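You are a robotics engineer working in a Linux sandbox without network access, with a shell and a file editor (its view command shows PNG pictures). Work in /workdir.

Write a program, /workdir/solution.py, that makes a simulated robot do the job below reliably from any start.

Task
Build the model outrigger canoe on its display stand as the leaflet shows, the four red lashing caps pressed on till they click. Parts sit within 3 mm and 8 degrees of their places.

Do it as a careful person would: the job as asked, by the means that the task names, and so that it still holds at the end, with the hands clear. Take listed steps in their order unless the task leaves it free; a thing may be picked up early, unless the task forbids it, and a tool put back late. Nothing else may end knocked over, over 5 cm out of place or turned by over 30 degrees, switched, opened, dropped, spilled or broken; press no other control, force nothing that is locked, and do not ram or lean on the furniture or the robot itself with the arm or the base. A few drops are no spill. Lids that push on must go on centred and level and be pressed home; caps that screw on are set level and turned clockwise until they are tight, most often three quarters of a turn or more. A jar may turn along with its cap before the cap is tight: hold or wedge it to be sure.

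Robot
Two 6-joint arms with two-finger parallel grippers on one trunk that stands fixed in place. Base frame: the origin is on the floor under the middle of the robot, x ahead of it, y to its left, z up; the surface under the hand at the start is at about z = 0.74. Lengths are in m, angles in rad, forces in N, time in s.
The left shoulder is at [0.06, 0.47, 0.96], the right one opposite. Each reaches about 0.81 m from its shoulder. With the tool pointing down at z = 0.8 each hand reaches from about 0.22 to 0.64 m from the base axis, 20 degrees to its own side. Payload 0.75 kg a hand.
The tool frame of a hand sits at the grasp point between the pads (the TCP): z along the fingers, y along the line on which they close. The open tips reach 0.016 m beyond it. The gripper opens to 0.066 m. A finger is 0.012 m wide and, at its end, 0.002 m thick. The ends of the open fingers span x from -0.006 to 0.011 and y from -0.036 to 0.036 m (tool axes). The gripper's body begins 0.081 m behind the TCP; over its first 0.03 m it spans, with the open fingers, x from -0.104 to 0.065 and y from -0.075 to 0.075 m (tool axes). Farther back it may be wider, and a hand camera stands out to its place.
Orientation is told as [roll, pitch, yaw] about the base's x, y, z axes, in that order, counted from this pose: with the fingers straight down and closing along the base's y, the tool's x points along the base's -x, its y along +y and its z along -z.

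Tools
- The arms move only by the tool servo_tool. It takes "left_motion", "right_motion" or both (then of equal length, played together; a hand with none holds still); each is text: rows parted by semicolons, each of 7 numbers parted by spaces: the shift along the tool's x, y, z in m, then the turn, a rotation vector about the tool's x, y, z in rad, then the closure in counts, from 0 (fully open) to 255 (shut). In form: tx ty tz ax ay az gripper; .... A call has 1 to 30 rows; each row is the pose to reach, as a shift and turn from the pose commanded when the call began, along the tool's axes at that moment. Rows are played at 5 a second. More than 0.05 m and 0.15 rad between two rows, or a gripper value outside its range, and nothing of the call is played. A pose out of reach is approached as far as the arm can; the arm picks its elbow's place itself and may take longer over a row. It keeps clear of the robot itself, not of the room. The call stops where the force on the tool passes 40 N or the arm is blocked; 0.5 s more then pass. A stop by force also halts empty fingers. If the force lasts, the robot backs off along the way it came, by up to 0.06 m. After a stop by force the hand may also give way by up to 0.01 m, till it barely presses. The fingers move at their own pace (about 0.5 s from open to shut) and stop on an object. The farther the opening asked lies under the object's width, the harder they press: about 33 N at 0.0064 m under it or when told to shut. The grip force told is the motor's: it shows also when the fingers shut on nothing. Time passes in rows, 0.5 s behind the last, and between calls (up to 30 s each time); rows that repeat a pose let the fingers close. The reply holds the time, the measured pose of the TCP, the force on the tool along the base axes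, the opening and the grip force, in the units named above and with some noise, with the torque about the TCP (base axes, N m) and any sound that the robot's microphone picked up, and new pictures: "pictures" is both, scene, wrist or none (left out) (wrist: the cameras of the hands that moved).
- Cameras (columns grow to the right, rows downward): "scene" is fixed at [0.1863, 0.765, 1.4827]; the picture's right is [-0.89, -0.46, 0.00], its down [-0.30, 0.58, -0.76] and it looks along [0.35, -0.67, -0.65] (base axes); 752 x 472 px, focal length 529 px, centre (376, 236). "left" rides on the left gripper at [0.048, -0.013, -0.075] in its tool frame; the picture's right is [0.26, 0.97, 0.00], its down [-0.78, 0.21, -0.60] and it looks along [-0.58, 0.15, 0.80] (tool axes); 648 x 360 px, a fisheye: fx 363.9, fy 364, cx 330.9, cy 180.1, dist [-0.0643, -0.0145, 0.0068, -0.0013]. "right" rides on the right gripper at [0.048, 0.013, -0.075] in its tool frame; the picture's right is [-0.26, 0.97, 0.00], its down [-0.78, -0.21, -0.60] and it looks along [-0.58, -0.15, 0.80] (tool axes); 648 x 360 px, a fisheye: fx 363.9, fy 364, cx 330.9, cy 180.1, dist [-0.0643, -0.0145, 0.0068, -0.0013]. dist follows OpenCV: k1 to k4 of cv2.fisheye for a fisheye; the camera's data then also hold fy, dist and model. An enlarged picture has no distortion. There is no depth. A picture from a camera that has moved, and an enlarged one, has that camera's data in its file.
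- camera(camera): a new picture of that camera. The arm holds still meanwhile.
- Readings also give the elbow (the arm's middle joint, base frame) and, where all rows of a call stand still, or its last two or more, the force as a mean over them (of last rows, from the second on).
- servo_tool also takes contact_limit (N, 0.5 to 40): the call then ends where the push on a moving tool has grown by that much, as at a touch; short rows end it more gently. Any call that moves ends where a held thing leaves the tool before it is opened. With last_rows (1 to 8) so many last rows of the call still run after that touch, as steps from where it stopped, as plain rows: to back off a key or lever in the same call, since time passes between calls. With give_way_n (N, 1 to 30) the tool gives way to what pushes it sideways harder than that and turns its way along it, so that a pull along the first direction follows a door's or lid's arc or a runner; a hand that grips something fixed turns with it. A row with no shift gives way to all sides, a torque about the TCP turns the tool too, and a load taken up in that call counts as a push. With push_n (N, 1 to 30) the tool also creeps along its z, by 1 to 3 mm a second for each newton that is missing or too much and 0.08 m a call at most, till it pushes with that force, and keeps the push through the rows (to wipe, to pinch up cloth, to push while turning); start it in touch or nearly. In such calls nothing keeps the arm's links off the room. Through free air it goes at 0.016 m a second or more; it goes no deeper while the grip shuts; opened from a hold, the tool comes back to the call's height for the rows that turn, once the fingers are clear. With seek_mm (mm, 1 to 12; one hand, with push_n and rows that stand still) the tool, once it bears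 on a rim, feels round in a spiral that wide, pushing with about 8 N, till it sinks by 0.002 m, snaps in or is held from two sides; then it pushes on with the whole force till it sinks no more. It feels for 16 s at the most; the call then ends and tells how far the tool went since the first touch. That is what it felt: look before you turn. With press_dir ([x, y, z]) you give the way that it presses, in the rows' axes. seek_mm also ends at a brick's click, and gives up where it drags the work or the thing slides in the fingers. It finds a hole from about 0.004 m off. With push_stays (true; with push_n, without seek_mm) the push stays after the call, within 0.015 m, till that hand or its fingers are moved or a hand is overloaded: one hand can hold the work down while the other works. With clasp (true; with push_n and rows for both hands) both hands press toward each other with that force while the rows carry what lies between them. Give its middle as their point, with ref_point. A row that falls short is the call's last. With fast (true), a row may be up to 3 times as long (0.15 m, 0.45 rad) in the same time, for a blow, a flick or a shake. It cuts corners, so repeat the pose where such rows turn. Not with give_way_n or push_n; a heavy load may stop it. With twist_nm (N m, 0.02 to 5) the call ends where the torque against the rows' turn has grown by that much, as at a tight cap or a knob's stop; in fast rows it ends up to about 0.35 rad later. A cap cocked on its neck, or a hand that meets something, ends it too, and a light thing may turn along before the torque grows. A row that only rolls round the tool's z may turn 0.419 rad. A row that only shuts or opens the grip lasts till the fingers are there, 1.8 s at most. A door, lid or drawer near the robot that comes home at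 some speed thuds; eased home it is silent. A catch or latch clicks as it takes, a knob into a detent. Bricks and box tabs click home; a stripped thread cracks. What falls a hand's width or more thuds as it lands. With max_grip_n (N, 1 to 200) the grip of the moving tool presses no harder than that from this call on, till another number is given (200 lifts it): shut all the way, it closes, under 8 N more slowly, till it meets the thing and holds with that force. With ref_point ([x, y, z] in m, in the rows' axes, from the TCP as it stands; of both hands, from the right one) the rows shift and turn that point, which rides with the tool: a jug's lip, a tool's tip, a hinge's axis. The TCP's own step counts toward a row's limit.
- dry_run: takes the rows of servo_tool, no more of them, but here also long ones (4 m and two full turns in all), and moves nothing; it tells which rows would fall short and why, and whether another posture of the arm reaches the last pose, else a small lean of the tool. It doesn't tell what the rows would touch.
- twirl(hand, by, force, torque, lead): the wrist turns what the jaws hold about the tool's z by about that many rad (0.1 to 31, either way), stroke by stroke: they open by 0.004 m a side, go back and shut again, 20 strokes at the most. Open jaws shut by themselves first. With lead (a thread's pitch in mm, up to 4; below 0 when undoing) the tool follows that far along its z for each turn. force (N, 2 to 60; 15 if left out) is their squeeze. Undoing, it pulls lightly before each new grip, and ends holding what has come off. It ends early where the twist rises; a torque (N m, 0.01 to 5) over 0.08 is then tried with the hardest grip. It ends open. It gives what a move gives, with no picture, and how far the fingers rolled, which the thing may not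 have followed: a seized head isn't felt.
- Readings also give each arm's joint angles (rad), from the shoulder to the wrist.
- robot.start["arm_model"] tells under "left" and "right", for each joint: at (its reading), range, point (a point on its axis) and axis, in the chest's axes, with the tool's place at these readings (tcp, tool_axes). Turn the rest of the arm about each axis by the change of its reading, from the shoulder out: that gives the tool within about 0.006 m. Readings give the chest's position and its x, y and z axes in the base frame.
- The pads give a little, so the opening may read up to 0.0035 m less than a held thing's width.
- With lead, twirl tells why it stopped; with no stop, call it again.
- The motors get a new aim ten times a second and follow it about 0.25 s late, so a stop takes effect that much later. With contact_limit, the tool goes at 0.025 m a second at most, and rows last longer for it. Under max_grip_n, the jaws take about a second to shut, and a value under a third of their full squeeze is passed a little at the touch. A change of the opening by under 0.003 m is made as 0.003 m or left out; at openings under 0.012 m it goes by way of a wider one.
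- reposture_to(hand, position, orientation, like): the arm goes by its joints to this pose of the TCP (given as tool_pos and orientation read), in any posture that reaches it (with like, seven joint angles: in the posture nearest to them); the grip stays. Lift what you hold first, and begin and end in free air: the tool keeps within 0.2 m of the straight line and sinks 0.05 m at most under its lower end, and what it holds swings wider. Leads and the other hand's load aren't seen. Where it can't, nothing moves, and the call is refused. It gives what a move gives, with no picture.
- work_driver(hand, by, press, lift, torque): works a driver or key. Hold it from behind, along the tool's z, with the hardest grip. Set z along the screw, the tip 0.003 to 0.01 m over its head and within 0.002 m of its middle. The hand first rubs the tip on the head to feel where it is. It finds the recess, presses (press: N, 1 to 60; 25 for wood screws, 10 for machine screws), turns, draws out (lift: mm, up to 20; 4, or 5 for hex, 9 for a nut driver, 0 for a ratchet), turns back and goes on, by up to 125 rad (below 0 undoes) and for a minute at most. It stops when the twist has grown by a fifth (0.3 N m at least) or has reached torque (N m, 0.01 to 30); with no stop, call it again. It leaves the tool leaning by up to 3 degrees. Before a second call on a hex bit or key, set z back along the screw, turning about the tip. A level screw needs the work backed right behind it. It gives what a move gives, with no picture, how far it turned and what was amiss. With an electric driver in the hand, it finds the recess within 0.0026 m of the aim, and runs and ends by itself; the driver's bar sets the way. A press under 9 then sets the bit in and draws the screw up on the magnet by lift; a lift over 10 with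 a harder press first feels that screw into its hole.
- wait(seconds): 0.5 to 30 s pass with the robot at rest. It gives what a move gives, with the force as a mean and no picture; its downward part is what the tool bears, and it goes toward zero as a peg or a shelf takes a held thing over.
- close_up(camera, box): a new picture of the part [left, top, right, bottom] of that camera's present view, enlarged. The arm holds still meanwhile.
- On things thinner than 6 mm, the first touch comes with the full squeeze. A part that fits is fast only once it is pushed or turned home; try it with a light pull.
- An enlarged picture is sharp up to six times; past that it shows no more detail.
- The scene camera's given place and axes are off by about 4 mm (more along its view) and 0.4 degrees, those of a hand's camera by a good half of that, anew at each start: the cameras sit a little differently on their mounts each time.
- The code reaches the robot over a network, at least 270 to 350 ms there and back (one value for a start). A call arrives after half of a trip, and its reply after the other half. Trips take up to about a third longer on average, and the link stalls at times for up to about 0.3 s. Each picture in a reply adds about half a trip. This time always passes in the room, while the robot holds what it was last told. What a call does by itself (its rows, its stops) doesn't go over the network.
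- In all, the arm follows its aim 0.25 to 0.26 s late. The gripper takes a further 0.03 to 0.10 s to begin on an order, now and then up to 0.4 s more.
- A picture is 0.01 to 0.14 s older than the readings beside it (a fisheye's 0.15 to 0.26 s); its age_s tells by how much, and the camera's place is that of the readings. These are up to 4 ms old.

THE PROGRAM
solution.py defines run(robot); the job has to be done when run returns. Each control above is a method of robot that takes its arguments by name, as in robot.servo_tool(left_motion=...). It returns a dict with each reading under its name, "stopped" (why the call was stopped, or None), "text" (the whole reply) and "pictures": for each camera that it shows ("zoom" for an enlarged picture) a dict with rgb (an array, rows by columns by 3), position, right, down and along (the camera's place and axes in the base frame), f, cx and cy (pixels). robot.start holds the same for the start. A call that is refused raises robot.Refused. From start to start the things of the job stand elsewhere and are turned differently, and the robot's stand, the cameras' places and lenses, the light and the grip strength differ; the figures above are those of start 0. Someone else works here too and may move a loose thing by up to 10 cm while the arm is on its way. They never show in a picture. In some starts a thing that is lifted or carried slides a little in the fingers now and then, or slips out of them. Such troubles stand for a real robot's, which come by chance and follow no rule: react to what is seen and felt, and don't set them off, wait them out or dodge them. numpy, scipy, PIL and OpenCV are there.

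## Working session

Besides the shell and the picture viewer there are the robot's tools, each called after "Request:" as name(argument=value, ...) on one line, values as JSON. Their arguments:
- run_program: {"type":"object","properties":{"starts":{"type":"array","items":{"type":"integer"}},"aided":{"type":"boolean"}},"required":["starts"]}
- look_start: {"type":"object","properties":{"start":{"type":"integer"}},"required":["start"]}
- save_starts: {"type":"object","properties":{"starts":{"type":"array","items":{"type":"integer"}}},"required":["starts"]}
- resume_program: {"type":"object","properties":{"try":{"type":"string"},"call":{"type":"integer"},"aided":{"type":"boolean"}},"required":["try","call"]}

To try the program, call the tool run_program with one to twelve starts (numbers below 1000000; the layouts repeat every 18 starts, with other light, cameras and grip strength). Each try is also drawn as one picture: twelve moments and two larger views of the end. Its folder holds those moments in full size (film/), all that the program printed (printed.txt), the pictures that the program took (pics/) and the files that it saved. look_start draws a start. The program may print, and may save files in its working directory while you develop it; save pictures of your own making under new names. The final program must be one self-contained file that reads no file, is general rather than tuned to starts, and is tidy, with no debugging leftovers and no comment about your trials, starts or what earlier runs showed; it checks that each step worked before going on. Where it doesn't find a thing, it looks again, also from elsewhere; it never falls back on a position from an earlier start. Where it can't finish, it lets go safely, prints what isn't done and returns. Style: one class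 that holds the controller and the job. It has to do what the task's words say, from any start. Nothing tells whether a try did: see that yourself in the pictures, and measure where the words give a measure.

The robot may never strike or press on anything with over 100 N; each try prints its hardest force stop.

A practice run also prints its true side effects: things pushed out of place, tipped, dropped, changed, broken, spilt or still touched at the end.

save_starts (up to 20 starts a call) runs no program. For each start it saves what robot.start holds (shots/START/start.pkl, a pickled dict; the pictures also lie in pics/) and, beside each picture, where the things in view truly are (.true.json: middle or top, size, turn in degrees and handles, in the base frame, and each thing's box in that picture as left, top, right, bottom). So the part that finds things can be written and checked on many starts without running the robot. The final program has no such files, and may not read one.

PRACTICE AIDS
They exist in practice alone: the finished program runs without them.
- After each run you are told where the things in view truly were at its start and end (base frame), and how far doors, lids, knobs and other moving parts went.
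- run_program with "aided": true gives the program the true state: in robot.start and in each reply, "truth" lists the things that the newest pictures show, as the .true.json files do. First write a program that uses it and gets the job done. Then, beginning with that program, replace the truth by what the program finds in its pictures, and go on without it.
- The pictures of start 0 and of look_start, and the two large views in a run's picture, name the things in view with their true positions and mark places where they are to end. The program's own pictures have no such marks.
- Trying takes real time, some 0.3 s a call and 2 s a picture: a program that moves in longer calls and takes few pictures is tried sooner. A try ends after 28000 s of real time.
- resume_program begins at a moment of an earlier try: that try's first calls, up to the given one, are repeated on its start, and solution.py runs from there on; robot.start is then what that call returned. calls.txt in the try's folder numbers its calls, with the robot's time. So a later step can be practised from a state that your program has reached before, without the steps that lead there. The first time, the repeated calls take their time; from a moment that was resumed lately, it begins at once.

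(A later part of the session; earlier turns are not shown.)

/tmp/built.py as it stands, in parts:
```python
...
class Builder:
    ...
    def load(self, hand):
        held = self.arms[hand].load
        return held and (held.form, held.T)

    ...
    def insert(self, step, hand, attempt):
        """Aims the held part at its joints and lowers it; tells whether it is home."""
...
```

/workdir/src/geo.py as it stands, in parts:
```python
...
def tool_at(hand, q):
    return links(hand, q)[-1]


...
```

```bash
cd /workdir; cat src/seek.py; ls runs | tail -20; ls runs/046_start57/*.pkl runs/046_start67/*.pkl
```

```text
from hands import *

LOOKOUTS = ((0.31, 0.07, -0.15), (0.44, 0.2, -0.5), (0.48, 0.46, -0.15), (0.3, 0.36, -0.15))
# How far the table's brightness and colour may differ between one camera's pictures.
DRIFT = np.array([0.3, 0.08, 0.08])


class Seek(Hands):
    # -------------------------------------------------------------- finding things

    def overview(self, camera, points=None):
        """A wide picture around the points, or of what lies ahead of a hand's fingers; it also tells the table's colour."""
        ahead = apply(self.pose(camera), unit(np.array([0, -0.25, 1])))
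        view = self.expose(self.photograph(camera, ahead, 0.57) if points is None else self.photograph(camera, points, 0.09))
        pixels = np.argwhere(view.free[::8, ::8])[:, ::-1] * 8
        spots = self.rays_to(view, pixels, TABLE)[:, :2]
        x, y = pixels[((spots > self.area[0] + [0.02, 0.1]) & (spots < self.area[1] - 0.08)).all(1)].T
        if len(x) > 100 or not camera.colours:
            camera.colours.append(np.median(view.image[y, x] if len(x) else view.image[view.free], 0))
            camera.table = np.median(camera.colours, 0)
            view.table = camera.table + np.clip(camera.colours[-1] - camera.table, -DRIFT, DRIFT)
        return view

    def find_edge(self):
        """Finds the table's front edge: the farthest long line across the scene camera's picture."""
        xs, slopes, ys = np.arange(0.15, 0.43, 0.002), np.linspace(-0.03, 0.03, 13), np.linspace(-0.5, 0.5, 100)
        lines = np.stack(np.broadcast_arrays(xs[:, None, None] + slopes[:, None] * ys, ys, TABLE), -1)
        view = self.expose(self.photograph(self.scene, lines[[0, -1], 0].reshape(-1, 3)))
        pixels = project(view, lines @ view.back[:3, :3].T + view.back[:3, 3])
        x, y = np.moveaxis(np.clip(pixels + 0.5, 0, view.size - 1).astype(int), -1, 0)
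        near = closeness(view, pixels, np.gradient(pixels, axis=2)[..., ::-1] * [-1, 1], 2.5)
        support = ((near * view.free[y, x]).sum(2) / (view.free[y, x].sum(2) + 10)).max(1)
        self.area[0, 0] = xs[support > 0.55].max(initial=self.area[0, 0])
        self.note("edge", self.area[0, 0], [(round(x, 3), round(s, 2)) for x, s in zip(xs.tolist(), support.tolist()) if s > 0.4][-6:])

    def find_leaflet(self):
        """Finds what stands at the back of the table without being part of the kit, and takes it for a board that leans back."""
        spots = np.stack(np.broadcast_arrays(np.arange(0.65, 0.87, 0.008)[:, None], np.arange(-0.5, 0.5, 0.008), TABLE), -1)
        view = self.overview(self.scene, spots[[0, 0, -1, -1], [0, -1, 0, -1]])
        x, y = np.moveaxis(np.clip(project(view, spots @ view.back[:3, :3].T + view.back[:3, 3]) + 0.5, 0, view.size - 1).astype(int), -1, 0)
        strange = view.free[y, x] & (norm((view.image[y, x] - view.table)[..., 1:], axis=-1) > 0.13)
        strange = ndimage.binary_opening(ndimage.binary_closing(np.pad(strange, 3, "edge"), np.ones((2, 2))), np.ones((5, 5)))[3:-3, 3:-3]
        foot = spots[strange.argmax(0), np.arange(strange.shape[1])][strange.any(0)]
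        self.leaflet = np.concatenate([foot + [0.4 * height, 0, height] for height in np.arange(0.005, 0.26, 0.025)])

    def rays_to(self, view, pixels, heights):
        """Where the rays through these pixels come down to these heights."""
        eye = self.pose(view.camera)
        rays = np.c_[(pixels - view.centre) / view.f, np.ones(len(pixels))] @ eye[:3, :3].T
        return eye[:3, 3] + rays * ((heights - eye[2, 3]) / np.minimum(rays[:, 2], -1e-3))[:, None]

    def on_table(self, view, name, rests, count=6000):
        """The poses in which the view may show a part that lies in one of these ways, or anyhow if there are none, and their likeness."""
        form, pixels, points, anyhow = KINDS[name].form, [], [], not rests
        for tone in np.unique(form.tones[form.tones > 0]):
            found = np.argwhere((tone_maps(view)[tone] > 0.8) & view.free)[:, ::-1]
            spots = self.rays_to(view, found, TABLE)[:, :2]
            found, number = found[((spots > self.area[0]) & (spots < self.area[1])).all(1)], int(count * np.mean(form.tones == tone))
            if len(found) > 30:
                pixels += list(self.random.choice(found, number))
                points += list(self.random.choice(form.skin[form.tones == tone], number))
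        if len(pixels) < count / 8:
            return []
        rests = rests or [frame(R, Z * (lift - (form.corners @ R[2]).min()))
                          for R, lift in zip(Rotation.random(1000, self.random).as_matrix(), self.random.exponential(0.012, 1000))]
        turning, count = len(KINDS[name].turns) <= 2 or len(rests) > 1, len(pixels)
        poses = np.array(rests)[self.random.integers(len(rests), size=count)]
        poses[:, :3] = Rotation.from_rotvec(self.random.uniform(0, 2 * np.pi * turning, (count, 1)) * Z).as_matrix() @ poses[:, :3]
        points = np.einsum("nij,nj->ni", poses[:, :3, :3], points) + poses[:, :3, 3]
        ground = self.ground(self.rays_to(view, np.array(pixels), TABLE + 0.015 + points[:, 2]) - points)
        poses[:, :3, 3] += self.rays_to(view, np.array(pixels), ground + points[:, 2]) - points
        step = 0.22 * form.radius / MM + 2
        if anyhow:
            for share, count in ((0.8, 60), (0.4, 20)):
                poses, _ = best_poses([view], form, poses, step * share, 0.3 * share, form.centre, count, broad=0.4)
        else:
            poses, _ = best_poses([view], form, poses, [step, step, 0], [0, 0, 0.35 * turning], form.centre)
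        return list(zip(*best_poses([view], form, poses, [3, 3, 5], [0.05, 0.05, 0.03], form.centre, 12)))

    def in_rack(self, view, name):
        """The same for a part that stands in its rack."""
        poses = np.array(self.slots(name))
        self.expose(view, [thing for thing in self.things if thing.kind.endswith("rack")])
        return list(zip(*best_poses([view], KINDS[name].form, poses, 2.5, 0.05, 0 * Z))) if len(poses) else []

    def confirm(self, camera, thing, T, racked):
        """Checks in an enlarged picture that the thing is at T (camera frame), and enters it there if so."""
        view = self.photograph(camera, apply(self.pose(camera) @ T, thing.form.corners))
        before, results = self.remember(), [(0.66 if thing.kind.endswith("rack") else 0.58, self.remember())]
        for settled in (True, False)[:1 + (thing.fallen or thing.kind in ("platform", "prow"))]:
            self.put(thing, camera, T)
            middle = self.middle(thing)
            self.loosen(thing, [1, 1, 7 + 8 * thing.propped], [0.06 + 0.06 * thing.propped] * 2 + [0.03], frame(swing(Z, unit(middle - self.pose(camera)[:3, 3])), middle))
            self.attach(thing, None)
            if settled and racked:
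                rack, apart, height, _ = SLOTS[thing.kind]
                slots = [apply(self.pose(self.the(rack)), np.array([x, 0, height]) * MM) for x in (-apart, apart)]
                self.assume(thing, frame(thing.T[:3, :3], min(slots, key=lambda slot: norm(slot - thing.T[:3, 3]))), 1.5, 1, self.the(rack))
            elif settled:
                self.assume(thing, self.resting(thing), [99, 99, 0.4], [0.004, 0.004, 9])
            results.append((np.nan_to_num(self.align(view, [thing])[0]) - 0.03 * (not settled), self.remember()))
            self.restore(before)
        score, memory = max(results, key=lambda result: result[0])
        self.restore(memory)
        if thing.found and KINDS[thing.kind].grasps and (score < 0.68 or camera is self.scene or thing.propped):
            thing.glimpse = unit(self.middle(thing) - self.pose(camera)[:3, 3])
        self.note("confirm", camera.name, thing.kind, [round(r[0], 2) for r in results[1:]], thing.found and (self.middle(thing) * 1e3).round())
        return thing.found

    def still_there(self, camera, thing):
        return not self.look(camera, [thing])[0] < FAIR or self.regain(thing, [camera]).any()

    def scan(self, view):
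        """Forgets the loose things that a view doesn't show at their places, and finds those that are missing."""
        known = [thing for thing in self.things if thing.found and thing.parent is None and inside(view, apply(view.back, self.middle(thing)))]
        self.match(view, known[:5])
        for thing in known:
            if KINDS[thing.kind].grasps and thing.step is None and view.camera is not self.scene:
                beneath = [other for other in known if other is thing or not KINDS[other.kind].grasps]
                like = best_poses([self.expose(view, beneath)], thing.form, self.pose(thing)[None], 1.5, 0.02, thing.form.centre, 1)[1][0]
                if like[2] > 0.7 and merit(like) < 0.5 and not self.still_there(view.camera, thing):
                    self.forget(thing)
        cells = apply(view.back, CELLS)
        x, y = np.clip(project(view, cells), 0, view.size - 1).astype(int).T
        room = cv2.distanceTransform(self.expose(view).free.astype(np.uint8), cv2.DIST_L2, 3)[y, x] * cells[:, 2] / view.f
        self.searched += (np.clip(room / 0.025, 0, 1) * np.minimum(0.3 / norm(cells, axis=1), 1)) ** 2
        for name in dict.fromkeys(thing.kind for thing in self.things if not thing.found):
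            spec, missing = KINDS[name], [thing for thing in self.things if thing.kind == name and not thing.found]
            fallen = any(thing.fallen for thing in missing)
            options = [(T, like, True) for T, like in self.in_rack(view, name)] if name in SLOTS else []
            if fallen or name == "prow" or name not in SLOTS:
                self.expose(view, [thing for thing in self.things if thing.kind in TOPS and (fallen or name in ("prow", "platform"))])
                options += [(T, like, False) for T, like in self.on_table(view, name, spec.rests if fallen or name == "prow" else spec.rests[:1])]
            if any(thing.propped for thing in missing):
                options += [(T, like, False) for T, like in self.on_table(view, name, [], 20000)]
            options, tried, most = [(view.back @ T, like, racked) for T, like, racked in options], [], len(missing) + 2
            for T, like, racked in sorted(options, key=lambda option: -merit(option[1])):
                middle = apply(T, spec.form.centre)
                if missing and len(tried) < most and merit(like) > 0.57 and like[1] > 0.45 and like[2] > 0.7 - 0.15 * racked and all(
                        norm(np.cross(middle, ray)) > 0.009 + 0.2 * spec.form.radius for ray in tried):
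                    tried.append(unit(middle))
                    self.note("  try", name, like)
                    if self.confirm(view.camera, missing[0], T, racked):
                        missing.pop(0)

    def visit(self, points, distances, **demands):
        """Takes the nearer free hand to look at the points; gives its camera if that could be done."""
        nearer = HANDS[int(points[:, 1].mean() < 0)]
        hand = OTHER[nearer] if self.arms[nearer].load else nearer
        with contextlib.suppress(Setback):
            self.retire(OTHER[hand])
            return self.peer(hand, points, distances, **demands) and self.arms[hand].camera

    def all_found(self, wanted):
        """Tells whether these things are found, after a second look from another side at all that has only been glimpsed."""
        for thing in self.things:
            ray, thing.glimpse = thing.glimpse, None
            if thing.found and ray is not None:
                points = apply(self.pose(thing), thinned(thing.form.skin, 12))
                camera = self.visit(points, np.add((0.17, 0.32), thing.form.radius), across=[ray, 0.5 * Z], without=[thing])
                self.loosen(thing, [1.5, 1.5, 0.5], 0.02)
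                if camera and not self.still_there(camera, thing):
                    thing.found = thing.lingers = False
                self.note("recheck", thing.kind, bool(camera), thing.found)
        return all(thing.found for thing in wanted)

    def examine(self, points, wanted, across):
        """Looks for the wanted things around the points: with the scene camera, then with a hand's from across these ways."""
        self.note("examine", (points.mean(0) * 1e3).round(), [thing.kind for thing in wanted if not thing.found])
        self.scan(self.overview(self.scene, points))
        camera = not self.all_found(wanted) and self.visit(points, (0.28, 0.44), across=across)
        if camera:
            self.scan(self.overview(camera))

    def search(self, wanted, near=None, views=20):
        """Looks till the wanted things are found: in their racks, near a point, and where it has looked least."""
        for thing in wanted:
            if thing.kind in SLOTS and not self.all_found([thing]) and self.slots(thing.kind):
                points = np.concatenate([apply(W, thinned(thing.form.skin, 8)) for W in self.slots(thing.kind)])
                self.examine(points, [thing], [0.6 * Z, 0.7 * self.pose(self.the(SLOTS[thing.kind][0]))[:3, 0]])
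        interest = 0.03 + (0 if near is None else np.exp(-0.5 * (norm((CELLS - near)[:, :2], axis=1) / 0.08) ** 2))
        interest, around = interest * (CELLS[:, 0] > self.area[0, 0] + 0.02), norm(CELLS[:, None] - CELLS, axis=2) < 0.07
        for i in range(views):
            if self.all_found(wanted):
                return
            weights = interest * 0.1**self.searched * np.clip(cKDTree(self.cloud()[:, :2]).query(CELLS[:, :2])[0] / 0.02, 0.3, 1)
            patch = np.nonzero(around[np.argmax(around @ weights)])[0]
            self.searched[patch] += 0.4
            self.examine(CELLS[patch[np.argsort(-weights[patch])[:8]]], wanted, [0.6 * rotation(Z * i) @ X, 0.6 * (Z if i % 2 else rotation(Z * i) @ Y)])

    def find_again(self, thing):
        """Looks for a thing that has been moved or has fallen, first around the place where it last was."""
        if thing.sought > 2:
            raise Setback("the %s is gone" % thing.kind)
        self.searched[:] = 0
        self.search([thing], thing.seen_at, 4 if thing.fallen else 7)
        if not self.all_found([thing]):
            thing.fallen, thing.propped, self.searched[:] = True, thing.kind != "stand", 0
            self.search([thing], thing.seen_at)
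        if not self.all_found([thing]):
            thing.seen_at, thing.sought = None, thing.sought + 1
            raise Setback("found no %s" % thing.kind)

    def calibrate(self):
        """Learns the errors of each arm from views of the large parts and of its fingers."""
        large = [thing for thing in self.things[:3] if thing.found]
        if not large:
            raise Setback("found no stand")
        points = np.array([self.middle(thing) + Z * 0.03 for thing in large])
        for hand, arm in self.arms.items():
            ray = 0 * X
            for opening in (WIDEST, 0.03, 0.01):
                if self.peer(hand, points, (0.24, 0.33), across=[ray], opening=opening):
                    ray, fingers = unit(points.mean(0) - self.pose(arm.camera)[:3, 3]), self.fingers(arm)
                    self.look(arm.camera, large)
                    self.look(arm.camera, fingers, [apply(self.pose(finger), PAD) for finger in fingers], 0.02)
            self.retire(hand)

    def survey(self):
        for hand in HANDS:
            self.slide(hand, frame(DOWN, [*self.tool(hand)[:2, 3], 1.08]), 0.15)
        for hand in HANDS:
            self.retire(hand)
        self.find_edge()
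        for hand in HANDS:
            for x, y, yaw in LOOKOUTS:
                self.travel(hand, frame(rotation(Z * yaw * SIDE[hand]) @ DOWN, [x, y * SIDE[hand], 1.07]))
                self.scan(self.overview(self.arms[hand].camera))
            self.retire(hand)
        self.search(self.things[:LARGE], views=10)
        self.calibrate()
        wanted = [thing for thing in self.things if thing.kind != "rail"]
        self.search(wanted, views=8)
        for rack in {rack for rack, *_ in SLOTS.values()} - {SLOTS[thing.kind][0] for thing in self.things if thing.found and thing.kind in SLOTS}:
            self.forget(self.the(rack))
        self.search(wanted, views=8)
        spots = self.cloud()[:, :2]
        for hand in HANDS:
            self.retire(hand)
        self.find_leaflet()
        self.table = spots[:, 0].min(), 0.68, spots[:, 1].min(initial=-0.5), spots[:, 1].max(initial=0.5)
        self.front = max(self.table[0] + 0.06, 0.385)
041_start54
041_start55
041_start58
041_start59
041_start60
041_start63
041_start64
041_start65
042_start63
043_start63
044_start63
045_start63
046_start56
046_start57
046_start61
046_start62
046_start66
046_start67
046_start68
046_start70
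runs/046_start57/layout.pkl
runs/046_start57/moves.pkl
runs/046_start57/snap_step0_123.pkl
runs/046_start57/snap_step10_608.pkl
runs/046_start57/snap_step11_671.pkl
runs/046_start57/snap_step12_705.pkl
runs/046_start57/snap_step13_788.pkl
runs/046_start57/snap_step14_828.pkl
runs/046_start57/snap_step15_955.pkl
runs/046_start57/snap_step16_1008.pkl
runs/046_start57/snap_step17_1047.pkl
runs/046_start57/snap_step18_1084.pkl
runs/046_start57/snap_step19_1149.pkl
runs/046_start57/snap_step1_161.pkl
runs/046_start57/snap_step20_1273.pkl
runs/046_start57/snap_step2_252.pkl
runs/046_start57/snap_step3_278.pkl
runs/046_start57/snap_step4_315.pkl
runs/046_start57/snap_step5_370.pkl
runs/046_start57/snap_step6_430.pkl
runs/046_start57/snap_step7_480.pkl
runs/046_start57/snap_step8_510.pkl
runs/046_start57/snap_step9_577.pkl
runs/046_start67/layout.pkl
runs/046_start67/moves.pkl
runs/046_start67/snap_step0_84.pkl
runs/046_start67/snap_step10_1884.pkl
runs/046_start67/snap_step11_2032.pkl
runs/046_start67/snap_step12_2394.pkl
runs/046_start67/snap_step15_2467.pkl
runs/046_start67/snap_step16_2544.pkl
runs/046_start67/snap_step17_2653.pkl
runs/046_start67/snap_step18_2685.pkl
runs/046_start67/snap_step19_2765.pkl
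runs/046_start67/snap_step1_114.pkl
runs/046_start67/snap_step20_2835.pkl
runs/046_start67/snap_step2_321.pkl
runs/046_start67/snap_step3_354.pkl
runs/046_start67/snap_step4_382.pkl
runs/046_start67/snap_step5_419.pkl
runs/046_start67/snap_step6_1084.pkl
runs/046_start67/snap_step7_1644.pkl
runs/046_start67/snap_step8_1674.pkl
runs/046_start67/snap_step9_1743.pkl
```

```bash
cd /workdir; cat src/geo.py | sed -n 60,158p; cat dev/build.py; cat src/head.txt; cat dev/t20.py
```

```text
def twist(d):
    """The frame for six numbers: a shift and a rotation vector."""
    return frame(rotation(d[3:]), d[:3])


def untwist(T):
    return np.concatenate([T[:3, 3], Rotation.from_matrix(T[:3, :3]).as_rotvec()])


def adjoint(T):
    """Carries a twist from the frame T into its parent frame."""
    (x, y, z), A = T[:3, 3], np.zeros((6, 6))
    A[:3, :3] = A[3:, 3:] = T[:3, :3]
    A[:3, 3:] = np.array([[0, -z, y], [z, 0, -x], [-y, x, 0]]) @ T[:3, :3]
    return A


def between(A, B, share):
    d = untwist(inverse(A) @ B)
    return A @ twist(d * share)


def angle(A, B):
    """The angle by which the frames A and B are turned against each other."""
    return math.acos(min(1, max(-1, ((A[:3, :3] * B[:3, :3]).sum() - 1) / 2)))


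def heading(T):
    return math.atan2(T[1, 0], T[0, 0])


def spread(shift, turn):
    """The covariance of a twist from its standard deviations (mm, rad)."""
    return np.diag(np.r_[np.broadcast_to(shift, 3) * MM, np.broadcast_to(turn, 3)] ** 2)


# ------------------------------------------------------------------ the arms

HANDS = ("left", "right")
OTHER = {"left": "right", "right": "left"}
SIDE = {"left": 1, "right": -1}
SHOULDER = {hand: np.array([0.06, 0.47 * SIDE[hand], 0.96]) for hand in HANDS}
UPPER_ARM, FOREARM, HAND = np.array([0.06, 0, 0.3]), 0.3, 0.2
JOINT_RANGE = np.array([[-2.0, -1.7, 0.47, -2.9, 0.22, -2.98], [2.0, 1.19, 3.0, 2.9, 2.16, 2.98]])
# With the elbow bent less than this, the joints' friction can read as a collision.
STRETCHED = 0.92


def links(hand, q):
    """The frames of the six joints, and last that of the tool."""
    s = -SIDE[hand]
    steps = ((Z * s, SHOULDER[hand]), (Y, 0 * Z), (Y, UPPER_ARM), (Z * s, Z * FOREARM), (Y, 0 * Z), (Z * s, 0 * Z))
    frames = [np.eye(4)]
    for (axis, offset), turn in zip(steps, q):
        frames.append(frames[-1] @ frame(rotation(axis * turn), offset))
    return np.array(frames[1:] + [frames[-1] @ frame(p=Z * HAND)])


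def tool_at(hand, q):
    return links(hand, q)[-1]


def jacobian(hand, q):
    """The tool's twist, in its own frame, per turn of each joint."""
    *joints, tool = links(hand, q)
    back, s = inverse(tool), -SIDE[hand]
    return np.array([adjoint(back @ T)[:, k] * sign for T, k, sign in zip(joints, (5, 4, 4, 5, 4, 5), (s, 1, 1, s, 1, s))]).T


def joints_for(hand, T):
    """The joint angles, elbow up, that put the tool at T (one pose or many) or stretch the arm toward it."""
    x, y, z = np.moveaxis(T[..., :3, 3] - T[..., :3, 2] * HAND - SHOULDER[hand], -1, 0)
    upper, out, s = norm(UPPER_ARM), np.hypot(x, y), -SIDE[hand]
    far = np.minimum(np.hypot(out, z) + 1e-9, upper + FOREARM - 1e-6)
    yaw, slope = np.arctan2(y, x), np.arctan2(out, z)
    lift = slope - np.arccos(np.minimum((upper**2 + far**2 - FOREARM**2) / (2 * upper * far), 1)) - math.atan2(UPPER_ARM[0], UPPER_ARM[2])
    pitch = slope + np.arccos(np.maximum((FOREARM**2 + far**2 - upper**2) / (2 * FOREARM * far), -1))
    rx, ry, rz = np.moveaxis(T[..., :3, :3], (-2, -1), (0, 1))
    rx, ry = np.cos(yaw) * rx + np.sin(yaw) * ry, np.cos(yaw) * ry - np.sin(yaw) * rx
    rx, rz = np.cos(pitch) * rx - np.sin(pitch) * rz, np.sin(pitch) * rx + np.cos(pitch) * rz
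    bend = np.arccos(np.clip(rz[2], -1, 1))
    return np.stack([s * yaw, lift, pitch - lift, s * np.arctan2(ry[2], rx[2]), bend, s * np.arctan2(rz[1], -rz[0])], -1)


def leeway(q):
    """How far the nearest joint is from the end of its usable range."""
    return np.minimum(q - JOINT_RANGE[0], JOINT_RANGE[1] - q).min(-1)


def legs(a, b):
    """The waypoints of a move from a to b in which a stretched arm's shoulder and elbow never turn against each other."""
    way, path = b - a, []
    if min(a[2], b[2]) > STRETCHED or way[1] * way[2] > -1e-6:
        return [b]
    ends = np.linspace(a, b, int(abs(way[1]) / 0.08) + 2)
    for p, q in zip(ends, ends[1:]):
        upper_corner = np.where((np.arange(6) == 1) == (way[1] < 0), q, p)
        path += [upper_corner, q] if min(p[2], q[2]) < STRETCHED else [q]
    return path
"""python dev/build.py [out]: joins src/* into one self-contained file"""
import ast,re,sys
SRC='/workdir/src/'
def stripped(name):
    text=open(SRC+name+'.py').read(); tree=ast.parse(text); lines=text.split('\n'); drop=set()
    def dev(s): return isinstance(s,ast.Expr) and isinstance(s.value,ast.Call) and isinstance(s.value.func,ast.Attribute) and s.value.func.attr in('note','snap')
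    for node in ast.walk(tree):
        for field in('body','orelse','finalbody'):
            body=getattr(node,field,None)
            if isinstance(body,list):
                assert not body or not all(dev(s) for s in body),(name,body[0].lineno)
                for s in body:
                    if dev(s) or isinstance(s,ast.ImportFrom) and s.names[0].name=='*': drop|=set(range(s.lineno-1,s.end_lineno))
                    if isinstance(s,ast.FunctionDef) and s.name in('note','rel'): drop|=set(range(s.lineno-1,s.end_lineno+1))
    return '\n'.join(l for i,l in enumerate(lines) if i not in drop).strip('\n')
head=open(SRC+'head.txt').read().strip('\n')
parts=[head+'\n'+stripped('geo')]+[stripped(n) for n in('forms','shapes','sight','body','kit')]
consts,bodies=[],[]
for n in('core','hands','seek','fit','job'):
    a,b=re.split(r'^class (?:Core|Hands|Seek|Fit|Job)\b.*\n',stripped(n),flags=re.M)
    if n=='core': a,exc=a.split('class Setback'); exc='class Setback'+exc.strip('\n')
    if n=='job': b,run=b.split('\ndef run(')
    if a.strip(): consts.append(a.strip('\n'))
    bodies.append(b.strip('\n'))
parts+=['# ------------------------------------------------------------------ the job\n\n'+'\n'.join(consts),exc,
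        'class Builder:\n    """The controller of both arms, and the job that they do."""\n\n'+'\n\n'.join(bodies),'def run('+run.replace('Job(','Builder(').strip('\n')]
text='\n\n\n'.join(parts)+'\n'
tree=ast.parse(text)
# unused names
names=[n.id for n in ast.walk(tree) if isinstance(n,ast.Name) and isinstance(n.ctx,ast.Load)]+[n.attr for n in ast.walk(tree) if isinstance(n,ast.Attribute)]
for n in ast.walk(tree):
    if isinstance(n,ast.FunctionDef):
        if n.name not in names and n.name not in('run','__init__'): print('unused def',n.name)
        loads={x.id for x in ast.walk(n) if isinstance(x,ast.Name) and isinstance(x.ctx,ast.Load)}
        un={x.id for x in ast.walk(n) if isinstance(x,ast.Name) and isinstance(x.ctx,ast.Store)}|{a.arg for a in n.args.args}
        un-=loads|{'_','self'}
        if un: print('unused in',n.name,un)
for n in tree.body:
    if isinstance(n,ast.Assign):
        for x in ast.walk(n.targets[0]):
            if isinstance(x,ast.Name) and x.id not in names: print('unused const',x.id)
defs=[n.name for c in tree.body if isinstance(c,ast.ClassDef) for n in c.body if isinstance(n,ast.FunctionDef)]
print('dups',{d for d in defs if defs.count(d)>1},'lines',text.count('\n'),'longest',max(map(len,text.split('\n'))))
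open(sys.argv[1] if len(sys.argv)>1 else '/workdir/solution.py','w').write(text)
"""Builds the model outrigger canoe on its display stand.

The parts are found by laying the outlines of their known shapes on the cameras' pictures. One Kalman filter holds their
poses together with the errors of the arms and cameras. The stand is drawn within easy reach; then each part is taken
up, brought over its place while both hands' cameras watch, lowered into its joints and checked. The caps are pressed
till they are heard to click.
"""
"""offline: the whole job with perfect sight and no physics"""
import os; os.chdir('/tmp')
from mock import *
from top import *
from job import *
import traceback
STOP=os.environ.get('STOP')
class Dry(Job):
    verbose=False
    def note(b,*a):
        if not isinstance(a[0],str): return
        if a[0]=='rake': b.way=a[3]; b.out.append('rake %s %s %s %s %.3f'%(a[1],a[2],a[3].round(3),a[4].round(3),a[5]))
        if b.verbose: print(*a,flush=True)
        elif a[0] in('SETBACK','park','ROUTE') or str(a[0]).startswith('plan') and a[-1]: b.out.append(' '.join(map(str,a if not str(a[0]).startswith('plan') else (b.now,a[0][5:],a[-1]))))
        if a[0]=='-----': b.now=a[2]
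    def snap(b,n): b.last=[(t.kind,b.pose(t)) for t in b.things if t.found] if n in('step2','step0') else b.last
    def look(b,camera,things,*a,**k): return np.full(len(things),0.8)
    def face(b,*a): return True
    def regain(b,t,c): return np.full(len(c),0.8)
    def find_again(b,t):
        if t.seen_at is None: raise Setback('found no '+t.kind)
        t.T=shifted(t.T,b.way/2); t.found=True
    def present(b,step,hand,v):
        if step.kind==STOP: raise KeyboardInterrupt
        if v>1: b.out.append('blind '+step.kind)
        super().present(step,hand,v)
    def search(b,*a,**k): pass
    def lean_on(b,h,q,f,a=0): b.clicks+=f==12
    def grip(b,hand,o,**k):
        super().grip(hand,o,**k)
    def pick(b,th,hand,g,a=0): b.robot.width[hand]=g.width; a and b.out.append("askew %s %.1f"%(th.kind,a)); super().pick(th,hand,g,a)
    def open_and_leave(b,hand): b.robot.width[hand]=0; super().open_and_leave(hand)
    def lag(b,arm,q,way): return 0*q
    def survey(b):
        L=found(b.k); b.searched=np.zeros(len(CELLS))
        for t in b.things:
            n=t.kind; i=next((i for i,(m,W) in enumerate(L) if m==n),None)
            if i is not None: b.put(t,None,L.pop(i)[1])
        b.leaflet=pickle.load(open('/workdir/dev/feet.pkl','rb'))[b.k]; b.leaflet=b.leaflet[b.leaflet[:,1]<0.2]; b.table=(b.cloud()[:,0].min(),0.68,-0.52,0.52); b.front=max(b.table[0]+0.06,0.385)
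        for t in b.things:
            if not t.found and t.kind in('cap','seat'):
                s,c=b.free_spots(t,b.cloud()); ok=(s[:,1,3]<-0.22)&(s[:,2,2]>0.99); b.put(t,None,s[ok][0])
        for h in HANDS: b.slide(h,frame(DOWN,REST*[1,SIDE[h],1]))
class M(Mock):
    def servo_tool(s,**kw):
        r=super().servo_tool(**kw)
        for h in HANDS: r[h+'_grip_width']=s.r[h+'_grip_width']=max(s.r[h+'_grip_width'],s.width[h])
        return r
ims=[]
for k in map(int,sys.argv[1].split(',')):
    m=M(k); m.width=dict.fromkeys(HANDS,0); b=Dry(m); b.k=k%18; b.random=np.random.default_rng(k//18); b.out=[]; b.verbose=len(sys.argv)>2; t0=time.time()
    try: b.build()
    except (Setback,KeyboardInterrupt) as e: pass
    except Exception: traceback.print_exc()
    W=b.pose(b.the('stand')); print(k,'%.0fs'%(time.time()-t0),'sim %.0f'%m.r['t'],(W[:2,3]*1e3).round(),round(np.degrees(heading(W))),'undone',sum(not s.done for s in b.steps),'|'.join(dict.fromkeys(b.out)).replace('handover','H').replace('relay','R'),flush=True); pickle.dump((b.last,[(t.kind,b.pose(t)) for t in b.things if t.found]),open('/tmp/dry%d.pkl'%k,'wb'))
```

```bash
cd /workdir; for r in 041_start54 041_start55 041_start58 041_start59 041_start60 041_start63 041_start64 041_start65 046_start56 046_start57 046_start61 046_start62 046_start66 046_start67 046_start68 046_start70; do echo "== $r layout $(( ${r##*start} % 18 ))"; awk '/----- 3 seat/{exit} {print}' runs/$r/log.txt | grep "SETBACK\|drag \|grip stand\|-----" | cut -c1-140 | tr '\n' '|' | cut -c1-1500; echo; done
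```

```text
== 041_start54 layout 0
[79 134s] ----- 1 float|[79 134s] drag 5.52 -> 4.08|[86 148s] grip stand left 37.2 37.0|[123 203s] ----- 2 hull|[133 232s] drag 4.82 -> 0.43|[139 240s] grip stand left 37.2 37.0|[145 254s] drag 1.05 -> 0.37|[151 268s] grip stand left 37.2 37.0|[156 277s] drag 0.74 -> 0.36|[187 329s] drag 0.68 -> 0.36|

== 041_start55 layout 1
[79 133s] ----- 1 float|[79 133s] drag 4.88 -> 3.30|[88 153s] grip stand left 37.2 37.0|[93 165s] drag 3.37 -> 3.45|[103 190s] drag 3.01 -> 2.13|[112 207s] grip stand right 37.2 37.0|[189 365s] ----- 2 hull|[213 423s] drag 2.07 -> 0.22|[219 434s] grip stand left 37.2 37.0|[224 445s] drag 0.42 -> 0.20|

== 041_start58 layout 4
[86 141s] ----- 1 float|[120 188s] ----- 2 hull|[178 310s] drag 3.72 -> 0.45|[184 322s] grip stand left 37.2 37.0|[189 334s] drag 0.64 -> 0.39|[213 371s] drag 0.61 -> 0.39|

== 041_start59 layout 5
[91 156s] ----- 1 float|[91 156s] drag 13.71 -> 9.93|[98 171s] grip stand left 37.2 37.0|[99 173s] SETBACK Setback('the left hand was stopped: stopped in row 6 (left hand): the force on the tool passed its limit at 40 N (the read|[106 182s] drag 13.81 -> 9.99|[115 197s] grip stand left 37.2 37.0|[116 199s] SETBACK Setback('the left hand was stopped: stopped in row 5 (left hand): the force on the tool passed its limit at 40 N (the rea|[123 208s] drag 13.84 -> 11.08|[132 225s] grip stand left 37.2 37.0|[172 295s] ----- 2 hull|[233 427s] drag 11.82 -> 0.66|[242 442s] grip stand left 37.2 37.0|[248 459s] SETBACK Setback('the stand is not where it was dragged')|[253 470s] drag 3.38 -> 0.62|[262 484s] grip stand left 37.2 37.0|[267 494s] SETBACK Setback('the stand is not where it was dragged')|[271 503s] drag 2.48 -> 0.64|[277 513s] grip stand left 37.2 37.0|[282 523s] SETBACK Setback('the stand is not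 where it was dragged')|[286 527s] drag 2.36 -> 0.63|[292 538s] grip stand left 37.2 37.0|[297 545s] drag 2.32 -> 0.63|[305 556s] grip stand left 37.2 37.0|[310 565s] drag 2.23 -> 0.64|[316 575s] grip stand left 37.2 37.0|[321 583s] drag 2.22 -> 0.63|[327 591s] grip stand left 37.2 37.0|[332 599s] SETBACK Setback('the stand is not where it was dragged')|[336 605s] drag 2.21 -> 0.62|[343 616s] grip stand left 37.2 37.0|[348 625s] drag 2.19 -> 0.62|[354 635s] grip stand left 37.2 37.0|[359 643s] drag 2.19 -> 0.64|[365 651s] grip stand left 37.2 37.0|[370 659s] drag 2.10 -> 0.62|[376 668

== 041_start60 layout 6
[89 158s] ----- 1 float|[146 240s] ----- 2 hull|[168 285s] drag 1.95 -> 0.61|[175 299s] grip stand left 37.1 37.0|[180 311s] drag 1.43 -> 0.59|[186 321s] grip stand left 37.1 37.0|[191 330s] drag 0.99 -> 0.58|[228 395s] drag 0.40 -> 0.23|

== 041_start63 layout 9
[87 153s] ----- 1 float|[87 153s] drag 5.78 -> 4.85|[94 167s] grip stand left 37.2 37.0|[127 214s] ----- 2 hull|[184 332s] drag 5.22 -> 0.39|[190 340s] grip stand left 37.2 37.0|[196 354s] drag 0.83 -> 0.17|[202 367s] grip stand left 37.2 37.0|[207 374s] drag 0.60 -> 0.08|[213 383s] grip stand left 37.2 37.0|[218 392s] drag 0.46 -> 0.15|

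== 041_start64 layout 10
[92 147s] ----- 1 float|[129 200s] ----- 2 hull|[152 256s] drag 3.70 -> 0.15|[159 268s] grip stand right 37.3 37.0|[165 282s] drag 0.36 -> 0.11|

== 041_start65 layout 11
[85 140s] ----- 1 float|[85 140s] drag 4.64 -> 2.47|[92 154s] grip stand right 56.8 56.4|[97 165s] drag 2.97 -> 2.56|[105 186s] drag 2.96 -> 1.96|[111 196s] grip stand right 56.8 56.4|[116 205s] drag 2.71 -> 1.97|[122 220s] grip stand right 56.8 56.4|[127 228s] drag 2.54 -> 1.96|[133 239s] grip stand right 56.8 56.4|[138 247s] drag 2.32 -> 2.00|[166 298s] ----- 2 hull|[175 323s] drag 2.25 -> 0.00|[181 334s] grip stand right 56.8 56.4|[186 345s] drag 0.23 -> 0.00|

== 046_start56 layout 2
[84 154s] ----- 1 float|[117 201s] ----- 2 hull|[126 226s] drag 4.56 -> 0.29|[135 242s] grip stand right 37.1 37.0|[141 260s] drag 0.71 -> 0.26|[148 269s] grip stand right 37.1 37.0|[153 278s] drag 0.58 -> 0.28|[182 325s] drag 0.52 -> 0.28|

== 046_start57 layout 3
[123 233s] ----- 1 float|[161 286s] ----- 2 hull|[203 381s] drag 5.27 -> 0.10|[210 390s] grip stand left 37.2 37.0|[216 406s] drag 0.75 -> 0.06|[222 417s] grip stand left 37.2 37.0|[227 425s] drag 0.43 -> 0.01|

== 046_start61 layout 7
[90 153s] ----- 1 float|[122 201s] ----- 2 hull|[133 228s] SETBACK Setback('the right hand was stopped: stopped in row 5 (right hand): the force on the tool passed its limit at 40 N (the r|[166 297s] drag 4.13 -> 0.45|[175 314s] grip stand left 37.1 37.0|[180 328s] drag 0.56 -> 0.36|[205 370s] drag 0.55 -> 0.38|

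== 046_start62 layout 8
[78 132s] ----- 1 float|[87 148s] SETBACK Setback('the right hand was stopped: stopped in row 1 (right hand): the held thing left the tool; the commanded pose is no|[125 209s] ----- 2 hull|[135 236s] drag 3.97 -> 0.08|[142 249s] grip stand left 37.1 37.0|[148 264s] drag 0.49 -> 0.04|[157 280s] grip stand left 37.1 37.0|[162 289s] drag 0.29 -> 0.03|

== 046_start66 layout 12
[93 160s] ----- 1 float|[124 204s] ----- 2 hull|[134 233s] drag 4.52 -> 0.71|[140 245s] grip stand right 37.2 37.0|[145 257s] drag 1.55 -> 0.87|[151 270s] grip stand right 37.0 37.0|[156 279s] drag 1.32 -> 0.91|[192 344s] drag 0.57 -> 0.46|

== 046_start67 layout 13
[84 143s] ----- 1 float|[114 196s] ----- 2 hull|[153 291s] drag 12.00 -> 0.94|[162 309s] grip stand left 37.2 37.0|[163 311s] SETBACK Setback('the left hand was stopped: stopped in row 6 (left hand): the force on the tool passed its limit at 40 N (the rea|[171 326s] drag 12.07 -> 0.89|[181 347s] grip stand left 37.2 37.0|[182 349s] SETBACK Setback('the left hand was stopped: stopped in row 6 (left hand): the force on the tool passed its limit at 40 N (the rea|[190 364s] drag 12.06 -> 0.89|[198 382s] grip stand left 37.2 37.0|[199 384s] SETBACK Setback('the left hand was stopped: stopped in row 5 (left hand): the force on the tool passed its limit at 40 N (the rea|[207 399s] drag 12.07 -> 0.88|[214 419s] grip stand left 37.2 37.0|[215 421s] SETBACK Setback('the left hand was stopped: stopped in row 4 (left hand): the force on the tool passed its limit at 40 N (the rea|[223 436s] drag 12.06 -> 0.88|[233 457s] grip stand left 37.2 37.0|[240 482s] SETBACK Setback('the stand is not where it was dragged')|[244 488s] drag 2.59 -> 0.63|[252 504s] grip stand left 50.0 37.0|[254 508s] SETBACK Setback('the fingers did not close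 on the stand')|[258 512s] drag 2.78 -> 0.60|[264 522s] grip stand left 37.2 37.0|[269 533s] drag 1.40 -> 0.60|[275 543s] grip stand left 37.2 37.0|[280 552s] drag 1.06 -> 0.67|[321 625s] drag 0.85 -> 0.62|

== 046_start68 layout 14
[93 150s] ----- 1 float|[122 190s] ----- 2 hull|[132 220s] drag 4.13 -> 0.38|[140 233s] grip stand left 37.2 37.0|[145 245s] drag 1.06 -> 0.57|[151 257s] grip stand left 37.2 37.0|[156 267s] drag 0.92 -> 0.56|[190 315s] drag 0.90 -> 0.61|

== 046_start70 layout 16
[88 156s] ----- 1 float|[116 197s] ----- 2 hull|[125 223s] drag 3.76 -> 1.44|[134 239s] grip stand left 37.2 37.0|[140 255s] drag 1.63 -> 1.42|[176 322s] drag 1.64 -> 2.29|
```

```bash
cd /workdir/dev; export OMP_NUM_THREADS=1 OPENBLAS_NUM_THREADS=1; cat mv.py; python - <<'E'
import pickle,numpy as np,sys
sys.path.insert(0,'/workdir/src')
from geo import *
np.set_printoptions(precision=3,suppress=True,linewidth=170)
def moves(r):
    f=open('/workdir/runs/%s/moves.pkl'%r,'rb'); out=[]
    while True:
        try: out.append(pickle.load(f))
        except EOFError: return out
for r,rng in (('046_start67',[(161,164),(181,183),(232,238)]),('041_start59',[(98,100),(132,135),(242,246)]),('046_start61',[(131,134)])):
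    print(r)
    for m in moves(r):
        if any(a<=m['n']<=b for a,b in rng): print(m['n'],m['hand'],m['count'],'q0',m['q0'],'q',m['q'],'F',m['F'],'tool',tool_at(m['hand'],m['q0'])[:3,3],tool_at(m['hand'],m['q'])[:3,3])
E
sed -n 160,166p /workdir/runs/046_start67/calls.txt | cut -c1-900
```

```text
"""python mv.py run a b : the moves between two calls"""
from aid import *
import glob
def moves(run):
    f=open(glob.glob('/workdir/runs/%s*'%run)[0]+'/moves.pkl','rb'); out=[]
    try:
        while 1: out.append(pickle.load(f))
    except EOFError: return out
if __name__=='__main__':
    for m in moves(sys.argv[1]):
        if int(sys.argv[2])<=m['n']<=int(sys.argv[3]):
            print(m['n'],m['hand'][0],m['count'],'q-aim',((m['q']-m['aims'][-1])*1e3).round().astype(int),'tcp',(tool_at(m['hand'],m['q'])[:3,3]*1e3).round().astype(int),'F',m['F'])
046_start67
161 left 2 q0 [ 0.528  1.041  0.833 -0.054  1.082 -2.63 ] q [ 0.528  1.032  0.827 -0.056  1.098 -2.636] F [-3.3, 0.9, -8.5] tool [0.594 0.169 0.774] [0.594 0.17  0.781]
162 left 2 q0 [ 0.528  1.032  0.827 -0.056  1.098 -2.636] q [ 0.526  1.031  0.826 -0.054  1.099 -2.641] F [2.1, -1.2, -3.4] tool [0.594 0.17  0.781] [0.595 0.171 0.782]
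163 left 71 q0 [ 0.526  1.031  0.826 -0.054  1.099 -2.641] q [ 0.526  1.025  0.84  -0.056  1.095 -2.635] F [-23.0, 13.3, -0.2] tool [0.595 0.171 0.782] [0.593 0.171 0.781]
181 left 2 q0 [ 0.529  1.025  0.848 -0.057  1.084 -2.627] q [ 0.527  1.024  0.847 -0.053  1.084 -2.631] F [8.9, -5.4, -2.7] tool [0.592 0.17  0.779] [0.593 0.171 0.78 ]
182 left 69 q0 [ 0.527  1.024  0.847 -0.053  1.084 -2.631] q [ 0.528  1.018  0.858 -0.055  1.078 -2.628] F [-22.3, 11.6, -0.6] tool [0.593 0.171 0.78 ] [0.592 0.171 0.78 ]
232 left 2 q0 [ 0.531  1.032  0.856 -0.059  1.082 -2.62 ] q [ 0.531  1.027  0.837 -0.066  1.084 -2.617] F [12.0, -5.9, -6.3] tool [0.589 0.171 0.772] [0.595 0.169 0.781]
233 left 2 q0 [ 0.531  1.027  0.837 -0.066  1.084 -2.617] q [ 0.531  1.024  0.838 -0.069  1.078 -2.617] F [27.0, -15.4, 0.7] tool [0.595 0.169 0.781] [0.597 0.169 0.783]
236 left 67 q0 [ 0.531  1.024  0.838 -0.069  1.078 -2.617] q [ 1.083  1.009  0.828 -0.049  1.492 -0.503] F [-10.3, 18.2, 12.5] tool [0.597 0.169 0.783] [ 0.321 -0.001  0.794]
237 left 2 q0 [ 1.083  1.009  0.828 -0.049  1.492 -0.503] q [ 1.081  1.025  0.835 -0.046  1.489 -0.486] F [2.7, -5.2, 4.7] tool [ 0.321 -0.001  0.794] [0.319 0.003 0.783]
238 left 8 q0 [ 1.081  1.025  0.835 -0.046  1.489 -0.486] q [ 1.09   1.019  0.71  -0.042  1.623 -0.492] F [-4.2, 9.3, 2.1] tool [0.319 0.003 0.783] [ 0.318 -0.006  0.823]
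041_start59
98 left 2 q0 [ 0.625  1.04   0.868 -0.245  0.856  0.629] q [ 0.626  1.039  0.864 -0.244  0.864  0.627] F [-11.4, 9.8, -0.4] tool [0.606 0.121 0.779] [0.606 0.12  0.781]
99 left 47 q0 [ 0.626  1.039  0.864 -0.244  0.864  0.627] q [ 0.626  1.037  0.865 -0.24   0.871  0.622] F [-22.1, 15.7, -0.3] tool [0.606 0.12  0.781] [0.605 0.121 0.781]
132 left 2 q0 [ 0.624  1.023  0.915 -0.245  0.827  0.625] q [ 0.625  1.023  0.916 -0.249  0.826  0.629] F [-17.4, 13.0, 3.0] tool [0.603 0.124 0.776] [0.602 0.123 0.775]
133 left 29 q0 [ 0.625  1.023  0.916 -0.249  0.826  0.629] q [ 0.568  0.832  1.303  0.047  0.556 -0.091] F [18.3, -11.8, -8.0] tool [0.602 0.123 0.775] [0.566 0.141 0.777]
134 left 2 q0 [ 0.568  0.832  1.303  0.047  0.556 -0.091] q [ 0.566  0.83   1.306  0.06   0.556 -0.119] F [10.0, -7.5, -7.7] tool [0.566 0.141 0.777] [0.565 0.142 0.778]
135 left 6 q0 [ 0.566  0.83   1.306  0.06   0.556 -0.119] q [ 0.564  0.699  1.404  0.063  0.587 -0.124] F [13.6, -10.7, -6.5] tool [0.565 0.142 0.778] [0.551 0.151 0.819]
242 left 2 q0 [ 0.612  0.846  1.264 -0.17   0.613  0.381] q [ 0.614  0.847  1.261 -0.175  0.617  0.388] F [-13.3, 9.7, 3.3] tool [0.566 0.139 0.779] [0.566 0.139 0.779]
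244 left 45 q0 [ 0.614  0.847  1.261 -0.175  0.617  0.388] q [ 0.805  0.599  1.754  0.587  0.496 -1.209] F [2.7, 5.3, 6.0] tool [0.566 0.139 0.779] [0.369 0.073 0.782]
245 left 2 q0 [ 0.805  0.599  1.754  0.587  0.496 -1.209] q [ 0.825  0.605  1.752  0.573  0.509 -1.223] F [0.8, 0.5, 4.5] tool [0.369 0.073 0.782] [0.359 0.069 0.779]
246 left 5 q0 [ 0.825  0.605  1.752  0.573  0.509 -1.223] q [ 0.796  0.479  1.804  0.524  0.579 -1.194] F [9.2, -9.8, -8.0] tool [0.359 0.069 0.779] [0.359 0.086 0.821]
046_start61
132 right 7 q0 [ 0.322  0.235  2.294 -0.011  0.632 -2.524] q [ 0.315  0.281  2.297  0.002  0.578 -2.541] F [-5.8, -0.2, 26.4] tool [ 0.342 -0.377  0.792] [ 0.344 -0.377  0.778]
133 right 5 q0 [ 0.315  0.281  2.297  0.002  0.578 -2.541] q [ 0.32   0.307  2.294 -0.01   0.558 -2.522] F [4.6, 0.8, -10.2] tool [ 0.344 -0.377  0.778] [ 0.344 -0.377  0.771]
160 306.1 s servo_tool
161 307.3 s servo_tool
162 308.8 s servo_tool
163 310.9 s servo_tool
164 312.0 s reposture_to
165 313.2 s servo_tool
166 316.0 s servo_tool
```

```bash
cd /workdir; sed -n 1,40p src/shapes.py; ls runs/046_start67 | head -30; ls runs/046_start67/film
```

```text
from forms import *


def stand_shape():
    board, thick = 12, 3.8
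    pieces = [box(-150, 150, -175 / 2, 175 / 2, 0, board, "blue")]
    for s in (-1, 1):
        for x, y, outer, low, high, bed, top in ((60, 55.0, 28.2, 20.5, 23.6, 24.8, 34.0), (50, -61.5, 18.5, 10.1, 18.0, 25.2, 35.1)):
            x0, x1 = s * x - thick, s * x + thick
            pieces.append(box(x0, x1, y - outer, y + outer, board, bed, "dark"))
            pieces += [loft([oblong(x0, x1, y + k * low, y + k * outer, bed), oblong(x0, x1, y + k * high, y + k * outer, top)], "dark") for k in (-1, 1)]
        x, y, radius, top = s * 128.3, -5.3, 9.3, 30.3
        pieces += [lathe(x, y, [(radius, board), (radius, top)]), mark(circle(x, y, top, 4.0))]
    return shape(*pieces)


def hull_shape():
    deck, beam, well, notch = 39.4, 23.4, (68.7, 14.3), 7.2
    stations = [(70, beam, 0), (110, 21.8, 0), (140, 19.4, 1.1), (165, 16.2, 4.8), (185, 13.0, 14.7), (205, 7.3, 25.5)]
    pieces = [boat(stations, [(0.64, 0), (0.89, 0.29), (1, 1)], deck, "rust"), mark(oblong(-well[0], well[0], -well[1], well[1], deck))]
    for (x, a, b), s in itertools.product(((128, 4.5, 4.5), (178, 7.1, 3.6)), (-1, 1)):
        pieces.append(mark(oblong(s * x - a, s * x + a, -b, b, deck)))
    pieces += [peg(x, 3.0, deck, 59, "pale") for x in (-85, 85)]
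    for x, j, k in itertools.product((-46, 0, 46), (-1, 1), (-1, 1)):
        pieces.append(mark([(x + j * notch, k * well[1], deck), (x + j * notch, k * beam, deck)], closed=False))
    return shape(*pieces, cuts=[(x - 7, x + 7, -30, 30, 38, 42) for x in (-46, 0, 46)])


def float_shape():
    deck, post, top = 17.8, 5.7, 39.0
    stations = [(90, 10.5, 0), (115, 9.5, 0), (135, 6.8, 5.4), (150, 2.5, 11.5)]
    pieces = [boat(stations, [(0.72, 0), (0.95, 0.19), (1, 0.74), (0.71, 1)], deck, "pale")]
    for x in (-85, 85):
        pieces += [lathe(x, 0, [(post, deck), (post, top)], "dark"), peg(x, 3.0, top, 59, "pale")]
    return shape(*pieces)


def seat_shape():
    half, length, key, step, top = 7.0, 26.0, 14.1, 9.2, 21.5
    return shape(box(-half, half, -length, length, step, top, "pale"), box(-half, half, -key, key, 0, step, "pale"))
calls.txt
film
film.png
layout.pkl
log.txt
moves.pkl
o
pics
printed.txt
snap_step0_84.pkl
snap_step10_1884.pkl
snap_step11_2032.pkl
snap_step12_2394.pkl
snap_step15_2467.pkl
snap_step16_2544.pkl
snap_step17_2653.pkl
snap_step18_2685.pkl
snap_step19_2765.pkl
snap_step1_114.pkl
snap_step20_2835.pkl
snap_step2_321.pkl
snap_step3_354.pkl
snap_step4_382.pkl
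snap_step5_419.pkl
snap_step6_1084.pkl
snap_step7_1644.pkl
snap_step8_1674.pkl
snap_step9_1743.pkl
solution.py
00_0s.png
01_83s.png
02_235s.png
03_491s.png
04_832s.png
05_1260s.png
06_1722s.png
07_2607s.png
08_3044s.png
09_3561s.png
10_4379s.png
11_4947s.png
```

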